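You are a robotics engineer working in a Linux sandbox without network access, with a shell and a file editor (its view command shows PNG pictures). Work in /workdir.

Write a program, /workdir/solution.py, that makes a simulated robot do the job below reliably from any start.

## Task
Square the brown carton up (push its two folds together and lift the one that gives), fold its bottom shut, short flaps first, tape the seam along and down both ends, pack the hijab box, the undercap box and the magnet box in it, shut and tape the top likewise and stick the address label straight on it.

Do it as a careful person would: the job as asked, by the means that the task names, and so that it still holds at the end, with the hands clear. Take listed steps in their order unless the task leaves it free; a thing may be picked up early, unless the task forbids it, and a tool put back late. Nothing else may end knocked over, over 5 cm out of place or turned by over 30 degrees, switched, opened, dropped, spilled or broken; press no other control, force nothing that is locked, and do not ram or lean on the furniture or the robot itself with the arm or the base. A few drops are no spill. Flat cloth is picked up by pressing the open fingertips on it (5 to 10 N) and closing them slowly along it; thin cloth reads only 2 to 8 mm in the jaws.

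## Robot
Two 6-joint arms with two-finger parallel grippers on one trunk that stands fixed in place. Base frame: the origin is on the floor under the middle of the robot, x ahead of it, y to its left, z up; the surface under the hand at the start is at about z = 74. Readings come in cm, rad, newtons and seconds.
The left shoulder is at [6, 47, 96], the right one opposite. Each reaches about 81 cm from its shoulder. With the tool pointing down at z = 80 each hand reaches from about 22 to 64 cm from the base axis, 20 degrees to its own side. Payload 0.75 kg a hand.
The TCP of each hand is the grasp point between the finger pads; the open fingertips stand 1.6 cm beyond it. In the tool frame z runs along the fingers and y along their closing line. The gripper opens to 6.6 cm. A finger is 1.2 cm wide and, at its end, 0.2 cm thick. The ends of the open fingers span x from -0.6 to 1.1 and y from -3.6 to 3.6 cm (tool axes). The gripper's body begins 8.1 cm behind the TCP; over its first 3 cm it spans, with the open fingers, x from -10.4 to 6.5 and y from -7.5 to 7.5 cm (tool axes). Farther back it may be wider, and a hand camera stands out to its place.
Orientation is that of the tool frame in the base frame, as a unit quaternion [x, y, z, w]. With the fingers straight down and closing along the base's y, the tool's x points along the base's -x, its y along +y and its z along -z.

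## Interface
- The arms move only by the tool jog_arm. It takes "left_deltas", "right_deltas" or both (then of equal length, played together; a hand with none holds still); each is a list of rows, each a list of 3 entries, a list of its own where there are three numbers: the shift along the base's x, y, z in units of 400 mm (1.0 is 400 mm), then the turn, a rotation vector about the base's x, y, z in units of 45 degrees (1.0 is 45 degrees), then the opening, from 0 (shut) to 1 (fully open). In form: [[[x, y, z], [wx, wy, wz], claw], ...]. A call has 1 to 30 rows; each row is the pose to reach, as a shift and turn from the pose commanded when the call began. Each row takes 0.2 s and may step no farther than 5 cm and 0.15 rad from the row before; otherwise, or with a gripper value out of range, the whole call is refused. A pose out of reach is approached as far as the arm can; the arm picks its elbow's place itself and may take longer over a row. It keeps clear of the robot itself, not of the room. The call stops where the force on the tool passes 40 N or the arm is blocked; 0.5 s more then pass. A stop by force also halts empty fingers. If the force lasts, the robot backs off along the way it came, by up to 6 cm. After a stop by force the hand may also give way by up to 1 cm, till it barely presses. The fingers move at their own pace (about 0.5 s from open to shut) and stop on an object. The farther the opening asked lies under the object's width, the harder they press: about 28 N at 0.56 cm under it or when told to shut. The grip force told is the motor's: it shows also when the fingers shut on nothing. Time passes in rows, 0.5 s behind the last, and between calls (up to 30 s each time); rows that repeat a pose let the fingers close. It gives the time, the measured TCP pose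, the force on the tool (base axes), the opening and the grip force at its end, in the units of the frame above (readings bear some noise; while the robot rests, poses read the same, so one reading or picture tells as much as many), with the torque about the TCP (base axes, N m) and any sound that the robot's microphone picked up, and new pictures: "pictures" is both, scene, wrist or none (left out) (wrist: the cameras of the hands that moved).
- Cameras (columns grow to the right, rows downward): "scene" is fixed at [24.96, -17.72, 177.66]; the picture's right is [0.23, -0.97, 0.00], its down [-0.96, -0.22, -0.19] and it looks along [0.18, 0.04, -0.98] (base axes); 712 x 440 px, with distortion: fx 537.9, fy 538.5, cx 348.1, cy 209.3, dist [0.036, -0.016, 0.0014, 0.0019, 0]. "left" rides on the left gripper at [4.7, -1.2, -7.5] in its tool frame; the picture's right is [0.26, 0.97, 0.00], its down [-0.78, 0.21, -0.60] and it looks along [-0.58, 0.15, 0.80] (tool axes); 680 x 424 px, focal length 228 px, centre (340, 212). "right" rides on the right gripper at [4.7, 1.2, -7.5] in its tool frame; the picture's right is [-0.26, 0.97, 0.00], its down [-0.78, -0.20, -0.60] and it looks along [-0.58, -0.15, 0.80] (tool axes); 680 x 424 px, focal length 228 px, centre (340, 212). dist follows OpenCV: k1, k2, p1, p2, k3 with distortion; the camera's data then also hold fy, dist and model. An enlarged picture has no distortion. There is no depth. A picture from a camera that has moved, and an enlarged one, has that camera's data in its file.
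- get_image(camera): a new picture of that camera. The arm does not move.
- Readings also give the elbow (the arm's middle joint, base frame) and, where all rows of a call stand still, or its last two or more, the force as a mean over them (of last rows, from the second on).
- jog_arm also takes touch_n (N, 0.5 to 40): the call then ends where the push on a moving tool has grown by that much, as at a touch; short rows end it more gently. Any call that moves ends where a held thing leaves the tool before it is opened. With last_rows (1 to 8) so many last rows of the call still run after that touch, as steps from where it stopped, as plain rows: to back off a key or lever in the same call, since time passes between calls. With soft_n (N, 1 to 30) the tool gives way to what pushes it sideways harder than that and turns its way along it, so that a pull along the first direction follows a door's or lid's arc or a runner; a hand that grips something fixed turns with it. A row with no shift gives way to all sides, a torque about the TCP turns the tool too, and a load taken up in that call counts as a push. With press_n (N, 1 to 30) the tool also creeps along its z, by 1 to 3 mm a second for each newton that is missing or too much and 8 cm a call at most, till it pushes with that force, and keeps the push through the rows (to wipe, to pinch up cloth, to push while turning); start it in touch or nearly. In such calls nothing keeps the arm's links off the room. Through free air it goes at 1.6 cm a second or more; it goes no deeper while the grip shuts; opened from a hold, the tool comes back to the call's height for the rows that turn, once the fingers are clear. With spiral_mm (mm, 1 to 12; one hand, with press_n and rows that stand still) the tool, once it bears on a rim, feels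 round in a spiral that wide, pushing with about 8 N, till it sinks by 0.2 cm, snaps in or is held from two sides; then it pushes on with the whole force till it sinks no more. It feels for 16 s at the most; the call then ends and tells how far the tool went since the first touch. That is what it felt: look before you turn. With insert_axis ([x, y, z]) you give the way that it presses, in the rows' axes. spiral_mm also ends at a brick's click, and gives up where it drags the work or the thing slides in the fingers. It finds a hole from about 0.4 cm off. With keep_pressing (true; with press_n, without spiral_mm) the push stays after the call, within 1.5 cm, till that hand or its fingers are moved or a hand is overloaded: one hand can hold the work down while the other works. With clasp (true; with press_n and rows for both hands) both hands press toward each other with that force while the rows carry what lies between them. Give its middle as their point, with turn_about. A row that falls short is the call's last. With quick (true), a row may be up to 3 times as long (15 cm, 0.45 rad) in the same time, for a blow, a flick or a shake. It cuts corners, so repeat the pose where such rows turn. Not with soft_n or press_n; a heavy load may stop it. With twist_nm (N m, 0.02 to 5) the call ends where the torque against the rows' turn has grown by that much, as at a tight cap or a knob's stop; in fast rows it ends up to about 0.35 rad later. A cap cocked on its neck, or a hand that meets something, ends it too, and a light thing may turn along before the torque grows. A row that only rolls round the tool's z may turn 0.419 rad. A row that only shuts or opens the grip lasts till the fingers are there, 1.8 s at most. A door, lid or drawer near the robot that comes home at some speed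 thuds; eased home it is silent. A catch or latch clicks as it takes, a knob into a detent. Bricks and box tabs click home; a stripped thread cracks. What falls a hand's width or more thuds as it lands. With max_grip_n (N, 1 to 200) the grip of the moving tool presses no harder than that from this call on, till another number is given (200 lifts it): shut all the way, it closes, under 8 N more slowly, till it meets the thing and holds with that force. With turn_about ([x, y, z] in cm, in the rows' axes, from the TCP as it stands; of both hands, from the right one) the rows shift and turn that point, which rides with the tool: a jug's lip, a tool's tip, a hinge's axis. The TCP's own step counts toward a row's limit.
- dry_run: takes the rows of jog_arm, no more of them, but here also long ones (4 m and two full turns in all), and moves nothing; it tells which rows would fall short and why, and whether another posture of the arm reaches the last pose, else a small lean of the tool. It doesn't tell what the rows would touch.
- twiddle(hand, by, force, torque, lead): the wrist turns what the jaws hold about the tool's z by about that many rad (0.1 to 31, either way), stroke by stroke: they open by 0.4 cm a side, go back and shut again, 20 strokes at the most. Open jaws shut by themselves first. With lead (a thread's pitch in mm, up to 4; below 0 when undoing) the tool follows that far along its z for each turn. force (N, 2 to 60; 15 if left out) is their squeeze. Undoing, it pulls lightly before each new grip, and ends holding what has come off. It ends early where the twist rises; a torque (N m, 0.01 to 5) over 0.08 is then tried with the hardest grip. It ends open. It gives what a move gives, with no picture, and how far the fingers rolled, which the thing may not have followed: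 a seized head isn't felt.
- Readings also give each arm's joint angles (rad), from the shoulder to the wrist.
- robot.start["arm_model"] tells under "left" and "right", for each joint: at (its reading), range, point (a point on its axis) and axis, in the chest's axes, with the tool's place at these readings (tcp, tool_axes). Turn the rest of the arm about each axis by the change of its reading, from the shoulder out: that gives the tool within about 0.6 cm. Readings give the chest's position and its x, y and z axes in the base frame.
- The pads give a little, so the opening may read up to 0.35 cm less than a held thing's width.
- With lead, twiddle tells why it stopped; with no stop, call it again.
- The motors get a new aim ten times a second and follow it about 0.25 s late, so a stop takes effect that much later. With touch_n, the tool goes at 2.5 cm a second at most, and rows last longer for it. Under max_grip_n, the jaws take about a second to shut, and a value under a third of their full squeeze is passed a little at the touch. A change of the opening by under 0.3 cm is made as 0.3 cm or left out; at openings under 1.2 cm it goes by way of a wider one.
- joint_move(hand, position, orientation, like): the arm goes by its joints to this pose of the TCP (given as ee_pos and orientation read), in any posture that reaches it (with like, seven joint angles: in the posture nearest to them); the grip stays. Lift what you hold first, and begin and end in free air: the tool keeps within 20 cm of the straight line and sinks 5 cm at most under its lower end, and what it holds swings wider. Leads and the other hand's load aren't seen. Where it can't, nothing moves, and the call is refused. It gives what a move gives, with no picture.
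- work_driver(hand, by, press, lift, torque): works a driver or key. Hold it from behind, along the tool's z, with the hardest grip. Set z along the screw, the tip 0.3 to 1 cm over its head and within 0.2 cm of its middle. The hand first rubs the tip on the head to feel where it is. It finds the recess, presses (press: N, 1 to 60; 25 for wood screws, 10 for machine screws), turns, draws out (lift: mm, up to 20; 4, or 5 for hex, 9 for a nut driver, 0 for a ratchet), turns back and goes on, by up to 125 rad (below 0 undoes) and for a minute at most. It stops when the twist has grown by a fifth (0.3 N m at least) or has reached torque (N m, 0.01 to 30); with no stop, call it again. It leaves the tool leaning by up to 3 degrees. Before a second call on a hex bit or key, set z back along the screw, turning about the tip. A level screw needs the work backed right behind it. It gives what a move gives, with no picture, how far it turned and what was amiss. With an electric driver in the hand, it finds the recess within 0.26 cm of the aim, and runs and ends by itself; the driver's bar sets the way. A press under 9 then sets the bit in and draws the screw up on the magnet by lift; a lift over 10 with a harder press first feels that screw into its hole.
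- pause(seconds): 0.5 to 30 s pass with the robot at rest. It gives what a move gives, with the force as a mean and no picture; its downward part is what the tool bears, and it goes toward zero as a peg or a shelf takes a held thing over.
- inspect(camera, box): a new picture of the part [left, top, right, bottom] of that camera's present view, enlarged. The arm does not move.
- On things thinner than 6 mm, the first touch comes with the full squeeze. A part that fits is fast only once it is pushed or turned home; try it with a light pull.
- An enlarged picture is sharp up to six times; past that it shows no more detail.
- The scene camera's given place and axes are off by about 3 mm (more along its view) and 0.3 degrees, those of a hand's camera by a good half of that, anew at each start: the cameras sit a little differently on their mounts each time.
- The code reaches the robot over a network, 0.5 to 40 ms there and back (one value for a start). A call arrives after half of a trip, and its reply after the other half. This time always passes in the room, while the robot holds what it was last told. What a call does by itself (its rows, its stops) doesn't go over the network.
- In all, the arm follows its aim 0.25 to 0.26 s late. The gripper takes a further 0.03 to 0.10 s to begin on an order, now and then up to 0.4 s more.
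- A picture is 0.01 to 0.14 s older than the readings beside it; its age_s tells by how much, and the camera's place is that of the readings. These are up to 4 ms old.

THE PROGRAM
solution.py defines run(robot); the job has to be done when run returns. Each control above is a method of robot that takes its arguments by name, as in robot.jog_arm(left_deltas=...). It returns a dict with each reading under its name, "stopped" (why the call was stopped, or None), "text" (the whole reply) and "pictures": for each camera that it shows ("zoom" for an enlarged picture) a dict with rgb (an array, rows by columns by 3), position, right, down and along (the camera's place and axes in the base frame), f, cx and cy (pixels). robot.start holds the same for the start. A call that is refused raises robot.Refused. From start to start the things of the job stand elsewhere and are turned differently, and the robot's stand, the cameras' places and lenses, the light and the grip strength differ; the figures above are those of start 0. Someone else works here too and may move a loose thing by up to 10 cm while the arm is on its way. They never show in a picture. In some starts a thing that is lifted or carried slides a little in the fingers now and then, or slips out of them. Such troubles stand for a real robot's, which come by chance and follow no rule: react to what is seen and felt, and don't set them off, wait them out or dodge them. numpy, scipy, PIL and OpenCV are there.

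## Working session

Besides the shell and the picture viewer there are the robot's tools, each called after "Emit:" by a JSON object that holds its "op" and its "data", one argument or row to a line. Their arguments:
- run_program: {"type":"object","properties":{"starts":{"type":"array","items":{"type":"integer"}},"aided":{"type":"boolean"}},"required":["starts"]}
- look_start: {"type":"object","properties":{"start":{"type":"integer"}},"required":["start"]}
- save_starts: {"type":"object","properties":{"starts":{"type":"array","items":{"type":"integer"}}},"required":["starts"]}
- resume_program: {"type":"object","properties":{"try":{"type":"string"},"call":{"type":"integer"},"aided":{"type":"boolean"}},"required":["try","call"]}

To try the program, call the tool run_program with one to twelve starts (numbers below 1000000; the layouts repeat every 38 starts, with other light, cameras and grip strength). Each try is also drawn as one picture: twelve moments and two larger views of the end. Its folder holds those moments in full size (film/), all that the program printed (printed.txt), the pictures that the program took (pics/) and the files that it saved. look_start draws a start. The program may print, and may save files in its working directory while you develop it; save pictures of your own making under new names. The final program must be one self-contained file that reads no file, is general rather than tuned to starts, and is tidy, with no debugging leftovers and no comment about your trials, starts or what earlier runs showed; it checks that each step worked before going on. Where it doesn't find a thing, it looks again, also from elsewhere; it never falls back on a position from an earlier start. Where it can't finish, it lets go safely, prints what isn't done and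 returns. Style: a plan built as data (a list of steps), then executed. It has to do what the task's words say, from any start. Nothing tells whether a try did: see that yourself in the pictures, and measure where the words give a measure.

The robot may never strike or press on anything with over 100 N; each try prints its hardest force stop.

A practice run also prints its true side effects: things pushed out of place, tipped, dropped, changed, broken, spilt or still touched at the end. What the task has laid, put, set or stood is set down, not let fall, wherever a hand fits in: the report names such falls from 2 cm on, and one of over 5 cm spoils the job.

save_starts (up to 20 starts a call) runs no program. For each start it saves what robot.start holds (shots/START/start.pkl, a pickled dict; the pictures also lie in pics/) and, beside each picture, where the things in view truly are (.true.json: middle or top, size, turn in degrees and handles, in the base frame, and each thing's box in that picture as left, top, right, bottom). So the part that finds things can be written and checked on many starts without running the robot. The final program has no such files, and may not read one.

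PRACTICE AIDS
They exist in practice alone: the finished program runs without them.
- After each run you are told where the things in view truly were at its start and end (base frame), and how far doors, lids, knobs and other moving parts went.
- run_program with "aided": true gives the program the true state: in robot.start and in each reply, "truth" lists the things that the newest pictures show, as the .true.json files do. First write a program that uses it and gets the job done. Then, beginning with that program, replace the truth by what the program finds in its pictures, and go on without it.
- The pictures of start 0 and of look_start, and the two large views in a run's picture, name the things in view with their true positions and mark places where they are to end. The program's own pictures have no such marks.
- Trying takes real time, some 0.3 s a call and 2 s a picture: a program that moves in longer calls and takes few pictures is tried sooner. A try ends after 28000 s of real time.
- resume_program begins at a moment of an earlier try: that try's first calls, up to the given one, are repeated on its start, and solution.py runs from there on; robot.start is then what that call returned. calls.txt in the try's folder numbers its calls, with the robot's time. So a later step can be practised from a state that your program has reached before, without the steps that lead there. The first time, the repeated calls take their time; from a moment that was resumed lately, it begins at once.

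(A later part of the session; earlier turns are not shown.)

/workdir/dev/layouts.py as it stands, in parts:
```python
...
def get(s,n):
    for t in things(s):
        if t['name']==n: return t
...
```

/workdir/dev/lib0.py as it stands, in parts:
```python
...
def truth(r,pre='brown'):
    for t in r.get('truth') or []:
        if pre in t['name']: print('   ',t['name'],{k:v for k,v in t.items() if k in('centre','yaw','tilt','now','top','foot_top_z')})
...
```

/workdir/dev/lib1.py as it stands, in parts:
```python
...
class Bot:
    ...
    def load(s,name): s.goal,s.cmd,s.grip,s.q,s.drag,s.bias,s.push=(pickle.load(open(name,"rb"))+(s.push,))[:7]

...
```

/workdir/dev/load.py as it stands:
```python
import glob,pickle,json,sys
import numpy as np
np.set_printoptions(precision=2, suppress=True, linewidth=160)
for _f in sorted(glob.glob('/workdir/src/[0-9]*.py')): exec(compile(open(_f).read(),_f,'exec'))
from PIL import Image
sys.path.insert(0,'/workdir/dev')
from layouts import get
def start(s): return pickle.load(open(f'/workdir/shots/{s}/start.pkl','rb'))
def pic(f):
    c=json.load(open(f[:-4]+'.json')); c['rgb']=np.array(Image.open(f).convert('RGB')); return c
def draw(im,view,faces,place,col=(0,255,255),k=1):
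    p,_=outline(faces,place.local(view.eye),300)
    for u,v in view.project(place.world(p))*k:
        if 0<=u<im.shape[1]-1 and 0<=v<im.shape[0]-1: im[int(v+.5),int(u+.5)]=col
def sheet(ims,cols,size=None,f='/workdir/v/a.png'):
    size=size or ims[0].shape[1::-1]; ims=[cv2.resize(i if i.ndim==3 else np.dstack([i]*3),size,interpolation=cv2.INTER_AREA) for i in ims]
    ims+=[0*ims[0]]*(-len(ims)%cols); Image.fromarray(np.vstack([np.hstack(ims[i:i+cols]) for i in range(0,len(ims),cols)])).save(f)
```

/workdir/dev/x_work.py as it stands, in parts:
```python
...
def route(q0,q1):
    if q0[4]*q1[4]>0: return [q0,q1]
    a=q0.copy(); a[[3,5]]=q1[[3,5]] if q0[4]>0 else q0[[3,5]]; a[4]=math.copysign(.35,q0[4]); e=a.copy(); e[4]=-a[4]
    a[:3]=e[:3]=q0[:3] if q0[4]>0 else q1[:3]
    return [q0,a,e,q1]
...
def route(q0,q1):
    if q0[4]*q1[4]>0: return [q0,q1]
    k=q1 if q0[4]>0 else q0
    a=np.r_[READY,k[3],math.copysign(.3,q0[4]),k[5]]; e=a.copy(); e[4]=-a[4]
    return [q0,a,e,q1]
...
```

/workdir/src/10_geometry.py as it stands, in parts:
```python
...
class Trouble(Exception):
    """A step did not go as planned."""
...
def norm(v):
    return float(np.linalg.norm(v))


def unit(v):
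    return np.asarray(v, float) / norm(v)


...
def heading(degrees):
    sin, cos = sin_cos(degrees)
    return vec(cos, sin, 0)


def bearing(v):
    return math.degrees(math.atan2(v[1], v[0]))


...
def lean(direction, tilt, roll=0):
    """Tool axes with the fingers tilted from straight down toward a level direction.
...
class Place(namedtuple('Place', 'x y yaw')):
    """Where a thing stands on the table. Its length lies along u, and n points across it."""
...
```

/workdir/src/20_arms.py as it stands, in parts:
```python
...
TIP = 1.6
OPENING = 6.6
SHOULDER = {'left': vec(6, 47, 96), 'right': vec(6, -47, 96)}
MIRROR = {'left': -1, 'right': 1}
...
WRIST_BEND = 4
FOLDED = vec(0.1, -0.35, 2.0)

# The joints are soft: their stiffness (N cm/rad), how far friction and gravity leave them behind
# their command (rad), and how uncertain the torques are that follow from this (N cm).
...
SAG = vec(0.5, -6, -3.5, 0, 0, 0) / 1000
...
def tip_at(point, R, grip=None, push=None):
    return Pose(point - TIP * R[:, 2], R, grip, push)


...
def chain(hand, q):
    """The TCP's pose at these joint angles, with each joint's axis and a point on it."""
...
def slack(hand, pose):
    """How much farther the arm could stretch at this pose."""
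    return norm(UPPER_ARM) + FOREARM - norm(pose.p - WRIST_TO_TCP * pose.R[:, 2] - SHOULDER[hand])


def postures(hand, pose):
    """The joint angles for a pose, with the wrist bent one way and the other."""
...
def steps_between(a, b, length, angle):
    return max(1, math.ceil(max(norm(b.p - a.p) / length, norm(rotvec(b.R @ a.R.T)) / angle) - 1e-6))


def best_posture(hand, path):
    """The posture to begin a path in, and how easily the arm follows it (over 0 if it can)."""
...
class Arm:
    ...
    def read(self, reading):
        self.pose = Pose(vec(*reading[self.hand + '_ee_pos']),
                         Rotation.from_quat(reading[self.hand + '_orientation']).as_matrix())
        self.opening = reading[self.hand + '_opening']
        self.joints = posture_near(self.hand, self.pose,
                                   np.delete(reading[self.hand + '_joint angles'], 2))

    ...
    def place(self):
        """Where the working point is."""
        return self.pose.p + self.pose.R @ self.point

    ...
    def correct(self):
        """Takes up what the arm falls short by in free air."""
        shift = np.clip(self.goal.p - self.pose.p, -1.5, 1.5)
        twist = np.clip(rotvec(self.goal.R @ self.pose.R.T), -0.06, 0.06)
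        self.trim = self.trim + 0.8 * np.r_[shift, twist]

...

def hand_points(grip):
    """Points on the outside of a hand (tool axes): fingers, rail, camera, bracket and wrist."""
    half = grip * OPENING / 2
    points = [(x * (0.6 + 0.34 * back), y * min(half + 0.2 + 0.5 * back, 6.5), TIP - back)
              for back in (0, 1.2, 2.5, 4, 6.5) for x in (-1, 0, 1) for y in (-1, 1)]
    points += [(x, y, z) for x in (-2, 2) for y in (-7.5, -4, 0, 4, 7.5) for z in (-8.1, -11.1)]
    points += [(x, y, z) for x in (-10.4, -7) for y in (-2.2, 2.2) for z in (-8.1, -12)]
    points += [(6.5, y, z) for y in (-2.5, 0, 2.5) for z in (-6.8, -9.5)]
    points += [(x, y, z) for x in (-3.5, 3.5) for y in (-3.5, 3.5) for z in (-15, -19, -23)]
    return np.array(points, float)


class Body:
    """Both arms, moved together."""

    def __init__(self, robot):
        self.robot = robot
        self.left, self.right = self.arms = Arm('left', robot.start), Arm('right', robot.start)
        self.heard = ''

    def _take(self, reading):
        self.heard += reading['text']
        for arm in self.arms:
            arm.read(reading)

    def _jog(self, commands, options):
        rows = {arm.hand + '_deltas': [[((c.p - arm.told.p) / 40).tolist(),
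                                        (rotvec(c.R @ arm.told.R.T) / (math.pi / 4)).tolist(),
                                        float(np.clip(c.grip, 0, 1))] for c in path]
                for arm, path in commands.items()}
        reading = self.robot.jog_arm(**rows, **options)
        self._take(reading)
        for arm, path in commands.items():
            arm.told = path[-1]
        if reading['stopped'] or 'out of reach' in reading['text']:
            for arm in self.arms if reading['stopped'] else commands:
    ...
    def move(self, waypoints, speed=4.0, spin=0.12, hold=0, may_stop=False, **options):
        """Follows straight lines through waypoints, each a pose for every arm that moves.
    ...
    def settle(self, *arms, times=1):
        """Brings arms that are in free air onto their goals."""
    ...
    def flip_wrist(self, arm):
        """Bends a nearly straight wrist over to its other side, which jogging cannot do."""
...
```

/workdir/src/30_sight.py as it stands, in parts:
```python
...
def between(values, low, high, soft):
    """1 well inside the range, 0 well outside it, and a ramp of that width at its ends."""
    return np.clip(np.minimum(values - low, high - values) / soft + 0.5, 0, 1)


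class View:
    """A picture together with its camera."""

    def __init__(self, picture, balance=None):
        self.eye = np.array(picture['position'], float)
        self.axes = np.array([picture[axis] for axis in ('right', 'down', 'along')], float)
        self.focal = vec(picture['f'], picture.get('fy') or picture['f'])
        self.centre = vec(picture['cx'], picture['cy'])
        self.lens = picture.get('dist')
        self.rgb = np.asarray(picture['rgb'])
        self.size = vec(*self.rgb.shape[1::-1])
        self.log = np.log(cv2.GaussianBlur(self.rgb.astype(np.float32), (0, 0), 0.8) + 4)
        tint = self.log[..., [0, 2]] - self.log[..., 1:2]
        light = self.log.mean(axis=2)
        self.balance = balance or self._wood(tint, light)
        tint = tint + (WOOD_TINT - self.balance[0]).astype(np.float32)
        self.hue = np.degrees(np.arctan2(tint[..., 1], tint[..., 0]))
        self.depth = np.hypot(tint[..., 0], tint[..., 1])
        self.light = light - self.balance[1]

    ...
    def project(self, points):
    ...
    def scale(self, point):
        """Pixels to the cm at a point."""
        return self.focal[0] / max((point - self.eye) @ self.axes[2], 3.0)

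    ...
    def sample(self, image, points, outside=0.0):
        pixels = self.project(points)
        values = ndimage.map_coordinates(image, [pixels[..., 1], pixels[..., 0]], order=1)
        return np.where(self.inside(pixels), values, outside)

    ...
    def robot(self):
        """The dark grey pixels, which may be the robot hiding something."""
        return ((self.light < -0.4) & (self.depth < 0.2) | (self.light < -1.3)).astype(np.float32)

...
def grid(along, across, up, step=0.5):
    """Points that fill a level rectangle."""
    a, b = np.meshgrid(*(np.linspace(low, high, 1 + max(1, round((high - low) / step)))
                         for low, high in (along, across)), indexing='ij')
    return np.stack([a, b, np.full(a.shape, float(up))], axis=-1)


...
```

View /workdir/v/a.png

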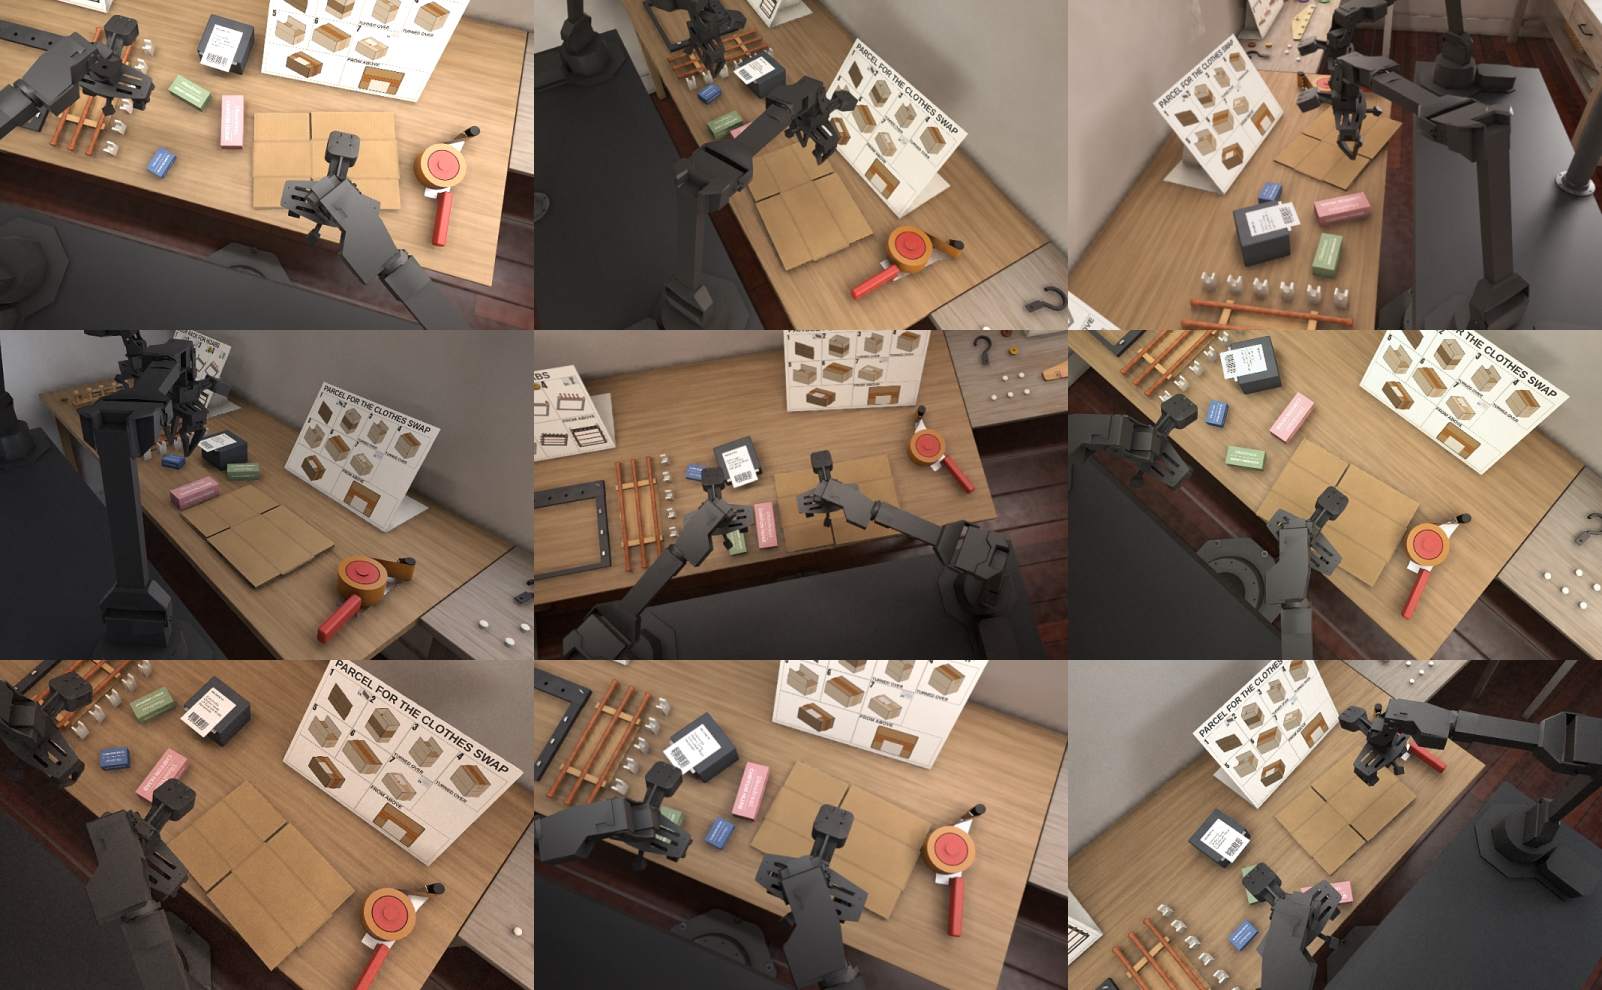

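```bash
cd /workdir; python - <<'E'
s=open('src/20_arms.py').read()
s=s.replace('''FOLDED = vec(0.1, -0.35, 2.0)
''','''FOLDED = vec(0.1, -0.35, 2.0)
RAISED = vec(-0.35, 1.3)
''')
s=s.replace('''def hand_points(grip):
    """Points on the outside of a hand (tool axes): fingers, rail, camera, bracket and wrist."""
    half = grip * OPENING / 2
    points = [(x * (0.6 + 0.34 * back), y * min(half + 0.2 + 0.5 * back, 6.5), TIP - back)
              for back in (0, 1.2, 2.5, 4, 6.5) for x in (-1, 0, 1) for y in (-1, 1)]
    points += [(x, y, z) for x in (-2, 2) for y in (-7.5, -4, 0, 4, 7.5) for z in (-8.1, -11.1)]
    points += [(x, y, z) for x in (-10.4, -7) for y in (-2.2, 2.2) for z in (-8.1, -12)]
    points += [(6.5, y, z) for y in (-2.5, 0, 2.5) for z in (-6.8, -9.5)]
    points += [(x, y, z) for x in (-3.5, 3.5) for y in (-3.5, 3.5) for z in (-15, -19, -23)]
    return np.array(points, float)


class Body:
    """Both arms, moved together."""

    def __init__(self, robot):
        self.robot = robot
''','''def hand_points(grip):
    """Points on the outside of a hand (tool axes): fingers, rail, camera, bracket and wrist."""
    half = grip * OPENING / 2
    points = [(x * (0.6 + 0.34 * back), y * min(half + 0.2 + 0.5 * back, 6.5), TIP - back)
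              for back in (0, 1.2, 2.5, 4, 6.5) for x in (-1, 0, 1) for y in (-1, 1)]
    points += [(x, y, z) for x in (-2, 2) for y in (-7.5, -4, 0, 4, 7.5) for z in (-8.1, -11.1)]
    points += [(x, y, z) for x in (-10.4, -7) for y in (-2.2, 2.2) for z in (-8.1, -12)]
    points += [(6.5, y, z) for y in (-2.5, 0, 2.5) for z in (-6.8, -9.5)]
    points += [(x, y, z) for x in (-3.5, 3.5) for y in (-3.5, 3.5) for z in (-15, -19, -23)]
    return np.array(points, float)


def outer_points(pose, extent=np.zeros((0, 3))):
    return pose.p + np.vstack([hand_points(pose.grip), extent]) @ pose.R.T


def sweep(hand, start, end, lift):
    """Poses along a straight line of the joints, with the arm raised in between."""
    shares = np.linspace(0, 1, 8 + math.ceil(np.abs(end - start).sum() / 0.02))[:, None]
    line = start + shares * (end - start)
    line[:, 1:3] += lift * np.clip(5 * np.minimum(shares, 1 - shares), 0, 1) * (RAISED - line[:, 1:3])
    poses = [chain(hand, q)[0] for q in line]
    kept = poses[:1]
    for pose, following in zip(poses[1:], poses[2:]):
        if steps_between(kept[-1], following, 4.4, 0.135) > 1:
            kept.append(pose)
    return kept[1:] + poses[-1:]


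class Body:
    """Both arms, moved together."""

    def __init__(self, robot, room):
        self.robot, self.room = robot, room
''')
s=s.rstrip('\n')+'''

    def _route(self, arm, end, grip):
        """The lowest sweep to a posture that keeps the hand and its load clear of the room."""
        def clearance(pose):
            return self.room.clearance(outer_points(pose._replace(grip=grip), arm.extent))

        wanted = min(3.0, 0.8 * clearance(arm.goal), 0.8 * clearance(chain(arm.hand, end)[0]))
        routes = []
        for lift in (0, 0.15, 0.3, 0.5, 0.8):
            poses = sweep(arm.hand, arm.q, end, lift)
            routes.append((min(wanted, *map(clearance, poses)), -lift, poses))
            if routes[-1][0] >= wanted:
                break
        return [pose._replace(grip=grip, push=ZERO) for pose in max(routes, key=lambda r: r[:2])[2]]

    def _sweep(self, ends, grips):
        routes = {arm: self._route(arm, end, grips[arm]) for arm, end in ends.items()}
        for arm in ends:
            arm.trim, arm.bias = np.zeros(6), SAG
        self.move([{arm: route[min(i, len(route) - 1)] for arm, route in routes.items()}
                   for i in range(max(map(len, routes.values())))], speed=4.5, spin=0.14)

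    def travel(self, waypoints):
        """Swings the arms through free air to the first waypoint, in postures that suit them all."""
        ends, grips, folded = {}, {}, {}
        for arm, first in waypoints[0].items():
            ends[arm], ease = best_posture(arm.hand, [waypoint[arm] for waypoint in waypoints])
            if ease < -0.2:
                raise Trouble(f'the {arm.hand} arm cannot reach that')
            grips[arm] = arm.goal.grip if first.grip is None else first.grip
            bend = arm.q[WRIST_BEND]
            if bend * ends[arm][WRIST_BEND] < 0:
                rolls = ends[arm] if bend > 0 else arm.q
                folded[arm] = np.r_[FOLDED, rolls[3], math.copysign(0.3, bend), rolls[5]]
        if folded:
            self._sweep(folded, grips)
        for arm in folded:
            self.flip_wrist(arm)
        self._sweep(ends, grips)
        for arm, end in ends.items():
            if np.abs(arm.joints - end).max() > 0.5:
                raise Trouble(f'the {arm.hand} arm took another posture')
            arm.correct()

    def reach(self, arm, *poses):
        self.travel([{arm: pose} for pose in poses])


Block = namedtuple('Block', 'place length width height')


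def block_distance(block, points):
    local = block.place.local(points)
    beyond = np.stack([np.abs(local[..., 0]) - block.length / 2,
                       np.abs(local[..., 1]) - block.width / 2, local[..., 2] - block.height], -1)
    return np.linalg.norm(np.maximum(beyond, 0), axis=-1) + np.minimum(beyond.max(axis=-1), 0)


class Room:
    """What stands in the hands' way: known things as blocks, and other clutter as a map."""

    CORNER, CELLS, CELL = vec(15, -85), (150, 300), 0.5
    CLUTTER_HEIGHT = 4.5

    def __init__(self):
        self.blocks = {'platform': Block(Place(0, 0, 0), 42, 140, 10.5)}
        self.edge, self.back = 25.0, 62.0
        self.clutter = np.full(self.CELLS, 99.0)

    def cells(self):
        index = np.moveaxis(np.indices(self.CELLS), 0, -1)
        return np.dstack([self.CORNER + self.CELL * index, np.full(self.CELLS, TABLE)])

    def distances(self, points, without=()):
        """How far points are from everything on the table, and from what stands at its back."""
        index = np.moveaxis((points[..., :2] - self.CORNER) / self.CELL, -1, 0)
        aside = ndimage.map_coordinates(self.clutter, index, order=1, mode='nearest')
        up = points[..., 2] - TABLE
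        found = [np.hypot(aside, np.maximum(up - self.CLUTTER_HEIGHT, 0))]
        found += [block_distance(block, points) for name, block in self.blocks.items()
                  if name not in without]
        return np.min(found, axis=0)

    def clearance(self, points, without=()):
        return float(min(self.distances(points, without).min(), points[:, 2].min() - TABLE))
'''
open('src/20_arms.py','w').write(s)
s=open('src/30_sight.py').read()
s=s.replace('''    def __init__(self, picture, balance=None):
        self.eye = np.array(picture['position'], float)
''','''    def __init__(self, picture, balance=None, shift=ZERO):
        self.eye = vec(*picture['position']) + shift
''')
open('src/30_sight.py','w').write(s)
E
cat > src/40_job.py <<'E'
# --------------------------------------------------------------------------------------------
# Looking around
# --------------------------------------------------------------------------------------------

WORK_AREA = grid((30, 62), (-58, 32), TABLE + 3, 4).reshape(-1, 3)


def shadow(hand, pose, eye, points):
    """The share of the points that an arm at this pose hides from the eye."""
    _, _, joints = chain(hand, postures(hand, pose)[0])
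    parts = [(a + (b - a) * share, 5.5) for a, b in ((joints[1], joints[2]), (joints[2], joints[3]))
             for share in (0.25, 0.5, 0.75, 1)]
    parts += [(pose.p - back * pose.R[:, 2], radius) for back, radius in ((2, 5), (10, 10))]
    rays = (points - eye) / np.linalg.norm(points - eye, axis=1, keepdims=True)
    return np.any([np.linalg.norm(np.cross(rays, centre - eye), axis=1) < radius
                   for centre, radius in parts], axis=0).mean()


def rest_pose(hand, eye, points):
    """A high pose near the shoulder from which the arm hides the least of the points."""
    def pose(swing):
        way = heading(MIRROR[hand] * swing)
        return tip_at(SHOULDER[hand] + 25 * way + 9 * Z, lean(way, 0))

    return pose(min((25, 10, -10, -35, -60, -85), key=lambda swing:
                    shadow(hand, pose(swing), eye, points) - swing / 5000))


def fingertip_offset(view, pose):
    """How far the tip of the shut fingers is seen from where the readings put it, or None."""
    tip, (x, _, z) = pose.p + TIP * pose.R[:, 2], pose.R.T
    sight = unit(tip - view.eye)
    ahead = unit(z - (z @ sight) * sight)
    aside = np.cross(sight, ahead)
    patch = grid((-4.5, 3), (-3.5, 3.5), 0, 0.05)
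    dark = view.sample(view.robot(), tip + patch[..., :1] * ahead + patch[..., 1:2] * aside) > 0.5
    labels, _ = ndimage.label(ndimage.binary_opening(dark, iterations=2))
    finger = patch[np.isin(labels, labels[0][labels[0] > 0])]
    if not len(finger) or finger[:, 0].max() > 2.5:
        return None
    end = finger[:, 0].max()
    last = finger[finger[:, 0] > end - 1.0]
    if np.ptp(last[:, 1]) > 2.6:
        return None
    return (end - 0.6 * abs(x @ ahead)) * ahead + last[:, 1].mean() * aside


class Job:
    """The robot, and what it knows about the things on the table."""

    def __init__(self, robot):
        self.robot, self.room = robot, Room()
        self.body = Body(robot, self.room)
        self.left, self.right = self.body.arms
        self.camera_shift = ZERO
        self.scene = View(robot.start['pictures']['scene'])

    def look(self):
        picture = self.robot.get_image(camera='scene')['pictures']['scene']
        self.scene = View(picture, shift=self.camera_shift)
        return self.scene

    def zoom(self, point, radius):
        """An enlarged scene picture round a point."""
        size = self.scene.size
        half = np.minimum(radius * self.scene.scale(point) * size / size[1], size / 2)
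        middle = np.clip(self.scene.project(point), half, size - half)
        box = np.r_[middle - half, middle + half].round().astype(int).tolist()
        picture = self.robot.inspect(camera='scene', box=box)['pictures']['zoom']
        return View(picture, self.scene.balance, self.camera_shift)

    def wrist_view(self, arm):
        return View(self.robot.get_image(camera=arm.hand)['pictures'][arm.hand])

    def stand_clear(self, points=WORK_AREA, arms=None):
        """Takes the arms out of the scene camera's sight of the points."""
        rests = {arm: rest_pose(arm.hand, self.scene.eye, points) for arm in arms or self.body.arms}
        rests = {arm: pose for arm, pose in rests.items() if norm(pose.p - arm.goal.p) > 0.5}
        if rests:
            self.body.travel([rests])


def showing_poses(job, arm):
    """Poses that show the shut fingers to the scene camera against plain wood, the best first."""
    scene, options = job.scene, []
    for x, y, swing in itertools.product((36, 42, 48), range(-24, 17, 5), (0, 25, -25, 50, -50)):
        tip = vec(x, y, TABLE + 13)
        pose = tip_at(tip, lean(heading(bearing(tip - SHOULDER[arm.hand]) + swing), 68), 0)
        sight = unit(tip - scene.eye)
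        if slack(arm.hand, pose) > 6 and -0.5 < sight @ pose.R[:, 2] < 0.5:
            options.append((norm(tip[:2] - (41, -6)) + abs(swing) / 5, pose))
    dark = scene.robot()
    for _, pose in sorted(options, key=lambda option: option[0]):
        around = pose.p + grid((-4.5, 4.5), (-4.5, 4.5), 0, 1).reshape(-1, 3)
        if scene.sample(dark, around, 1.0).max() < 0.3 and best_posture(arm.hand, [pose])[1] > 0:
            yield pose


def line_up_camera(job):
    """Corrects the scene camera's place so that it sees the fingertips where the arms feel them."""
    offsets = []
    for arm in job.body.arms:
        for pose in itertools.islice(showing_poses(job, arm), 0, 6, 3):
            job.body.reach(arm, pose)
            job.body.settle(arm)
            offset = fingertip_offset(job.zoom(pose.p, 8), arm.pose)
            if offset is not None:
                offsets.append(offset)
                break
        job.stand_clear(arms=[arm])
    if not offsets:
        raise Trouble('the scene camera does not show the fingertips')
    job.camera_shift = job.camera_shift - np.mean(offsets, axis=0)
    return offsets
E
cat > build.py <<'E'
#!/usr/bin/env python3
"""build.py final | dev FILE"""
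import sys,glob
src='\n\n'.join(open(f).read().rstrip('\n')+'\n' for f in sorted(glob.glob('/workdir/src/[0-9]*.py')))
if sys.argv[1]=='dev':
    src+='\n\n'+open('/workdir/dev/harness.py').read()+'\n\n'+open(sys.argv[2]).read()
open('/workdir/solution.py','w').write(src); compile(src,'solution.py','exec'); print(len(src.split('\n')),'lines')
E
cat > dev/harness.py <<'E'
import pickle,time,json,sys,traceback,os,glob
np.set_printoptions(precision=2, suppress=True, linewidth=160)
LOGF=None
def log(*a):
    global LOGF
    LOGF=LOGF or open('log.txt','w'); print(*a,file=LOGF,flush=True)
class Proxy:
    def __init__(s,robot,calls=0): s._r=robot; s.start=robot.start; s.Refused=robot.Refused; s.calls=calls; s.truth={}; s.time=robot.start.get('time',0); s._note(robot.start)
    def _note(s,r):
        if r.get('truth'):
            s.newest=r['truth']
            for t in r['truth']: s.truth[t['name']]=dict(t,call=s.calls)
        s.time=r.get('time',s.time)
    def __getattr__(s,name):
        f=getattr(s._r,name)
        def call(**k):
            s.calls+=1; r=f(**k); s._note(r)
            x=' | '.join(l for l in r['text'].split('\n') if l and not l.startswith(('time','left_','right_','chest','left joints allow','right joints allow','stop')))
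            if name in('jog_arm','joint_move','pause') and (r.get('stopped') or x): log(f'   !! call {s.calls}',r.get('stopped') or '',x[:200])
            return r
        return call
def pack_state(o):
    return o
def save_job(job,tag):
    r=job.robot; job.robot=job.body.robot=None
    mod=sys.modules.get(Job.__module__)
    try:
        import io
        class P(pickle.Pickler):
            def persistent_id(s,o):
                if isinstance(o,type) and globals().get(o.__name__) is o and o.__module__==Job.__module__: return o.__name__
                if callable(o) and getattr(o,'__name__',None) and globals().get(o.__name__) is o and getattr(o,'__module__',None)==Job.__module__: return o.__name__
        with open(f'state_{tag}.pkl','wb') as f: P(f).dump((r.calls,job))
    finally: job.robot=job.body.robot=r
    log(f'== saved {tag} call {r.calls} t={r.time:.0f}')
def load_job(robot,run,tag):
    class U(pickle.Unpickler):
        def persistent_load(s,n): return globals()[n]
    d=sorted(glob.glob(f'/workdir/runs/{run}*'))[0]
    calls,job=U(open(f'{d}/state_{tag}.pkl','rb')).load()
    job.robot=job.body.robot=Proxy(robot,calls); return job
def tr(job,name):
    return job.robot.truth.get(name)
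E
cat > dev/r1.py <<'E'
def run(robot):
    job=Job(Proxy(robot))
    job.stand_clear(); job.look(); log(job.left.pose.p,job.right.pose.p)
    json.dump(job.robot.newest,open('truth.json','w'))
    print(line_up_camera(job),job.robot.time)
    save_job(job,'a')
E
python build.py dev dev/r1.py; cd dev; python -c "
from load import *
for s in (22,6,12,15,8):
    v=View(start(s)['pictures']['scene'])
    for h in('left','right'):
        p=rest_pose(h,v.eye,WORK_AREA); print(s,h,p.p,shadow(h,p,v.eye,WORK_AREA).round(2),best_posture(h,[p]))
"
```

```text
1021 lines
22 left [ 28.66  36.43 106.6 ] 0.0 (array([ 0.44, -0.36,  1.92, -0.  ,  1.58, -0.  ]), np.float64(0.555311757616997))
22 right [ 30.62 -42.66 106.6 ] 0.0 (array([ 0.17, -0.36,  1.92,  0.  ,  1.58,  0.  ]), np.float64(0.5553117576169972))
6 left [ 28.66  36.43 106.6 ] 0.0 (array([ 0.44, -0.36,  1.92, -0.  ,  1.58, -0.  ]), np.float64(0.555311757616997))
6 right [  8.18 -71.9  106.6 ] 0.0 (array([-1.48, -0.36,  1.92,  0.  ,  1.58,  0.  ]), np.float64(0.555311757616997))
12 left [ 18.5   68.65 106.6 ] 0.0 (array([-1.05, -0.36,  1.92, -0.  ,  1.58, -0.  ]), np.float64(0.555311757616997))
12 right [ 28.66 -36.43 106.6 ] 0.0 (array([ 0.44, -0.36,  1.92,  0.  ,  1.58,  0.  ]), np.float64(0.555311757616997))
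15 left [ 28.66  36.43 106.6 ] 0.0 (array([ 0.44, -0.36,  1.92, -0.  ,  1.58, -0.  ]), np.float64(0.555311757616997))
15 right [ 28.66 -36.43 106.6 ] 0.28 (array([ 0.44, -0.36,  1.92,  0.  ,  1.58,  0.  ]), np.float64(0.555311757616997))
8 left [ 28.66  36.43 106.6 ] 0.0 (array([ 0.44, -0.36,  1.92, -0.  ,  1.58, -0.  ]), np.float64(0.555311757616997))
8 right [ 26.48 -61.34 106.6 ] 0.0 (array([-0.61, -0.36,  1.92,  0.  ,  1.58,  0.  ]), np.float64(0.555311757616997))
```

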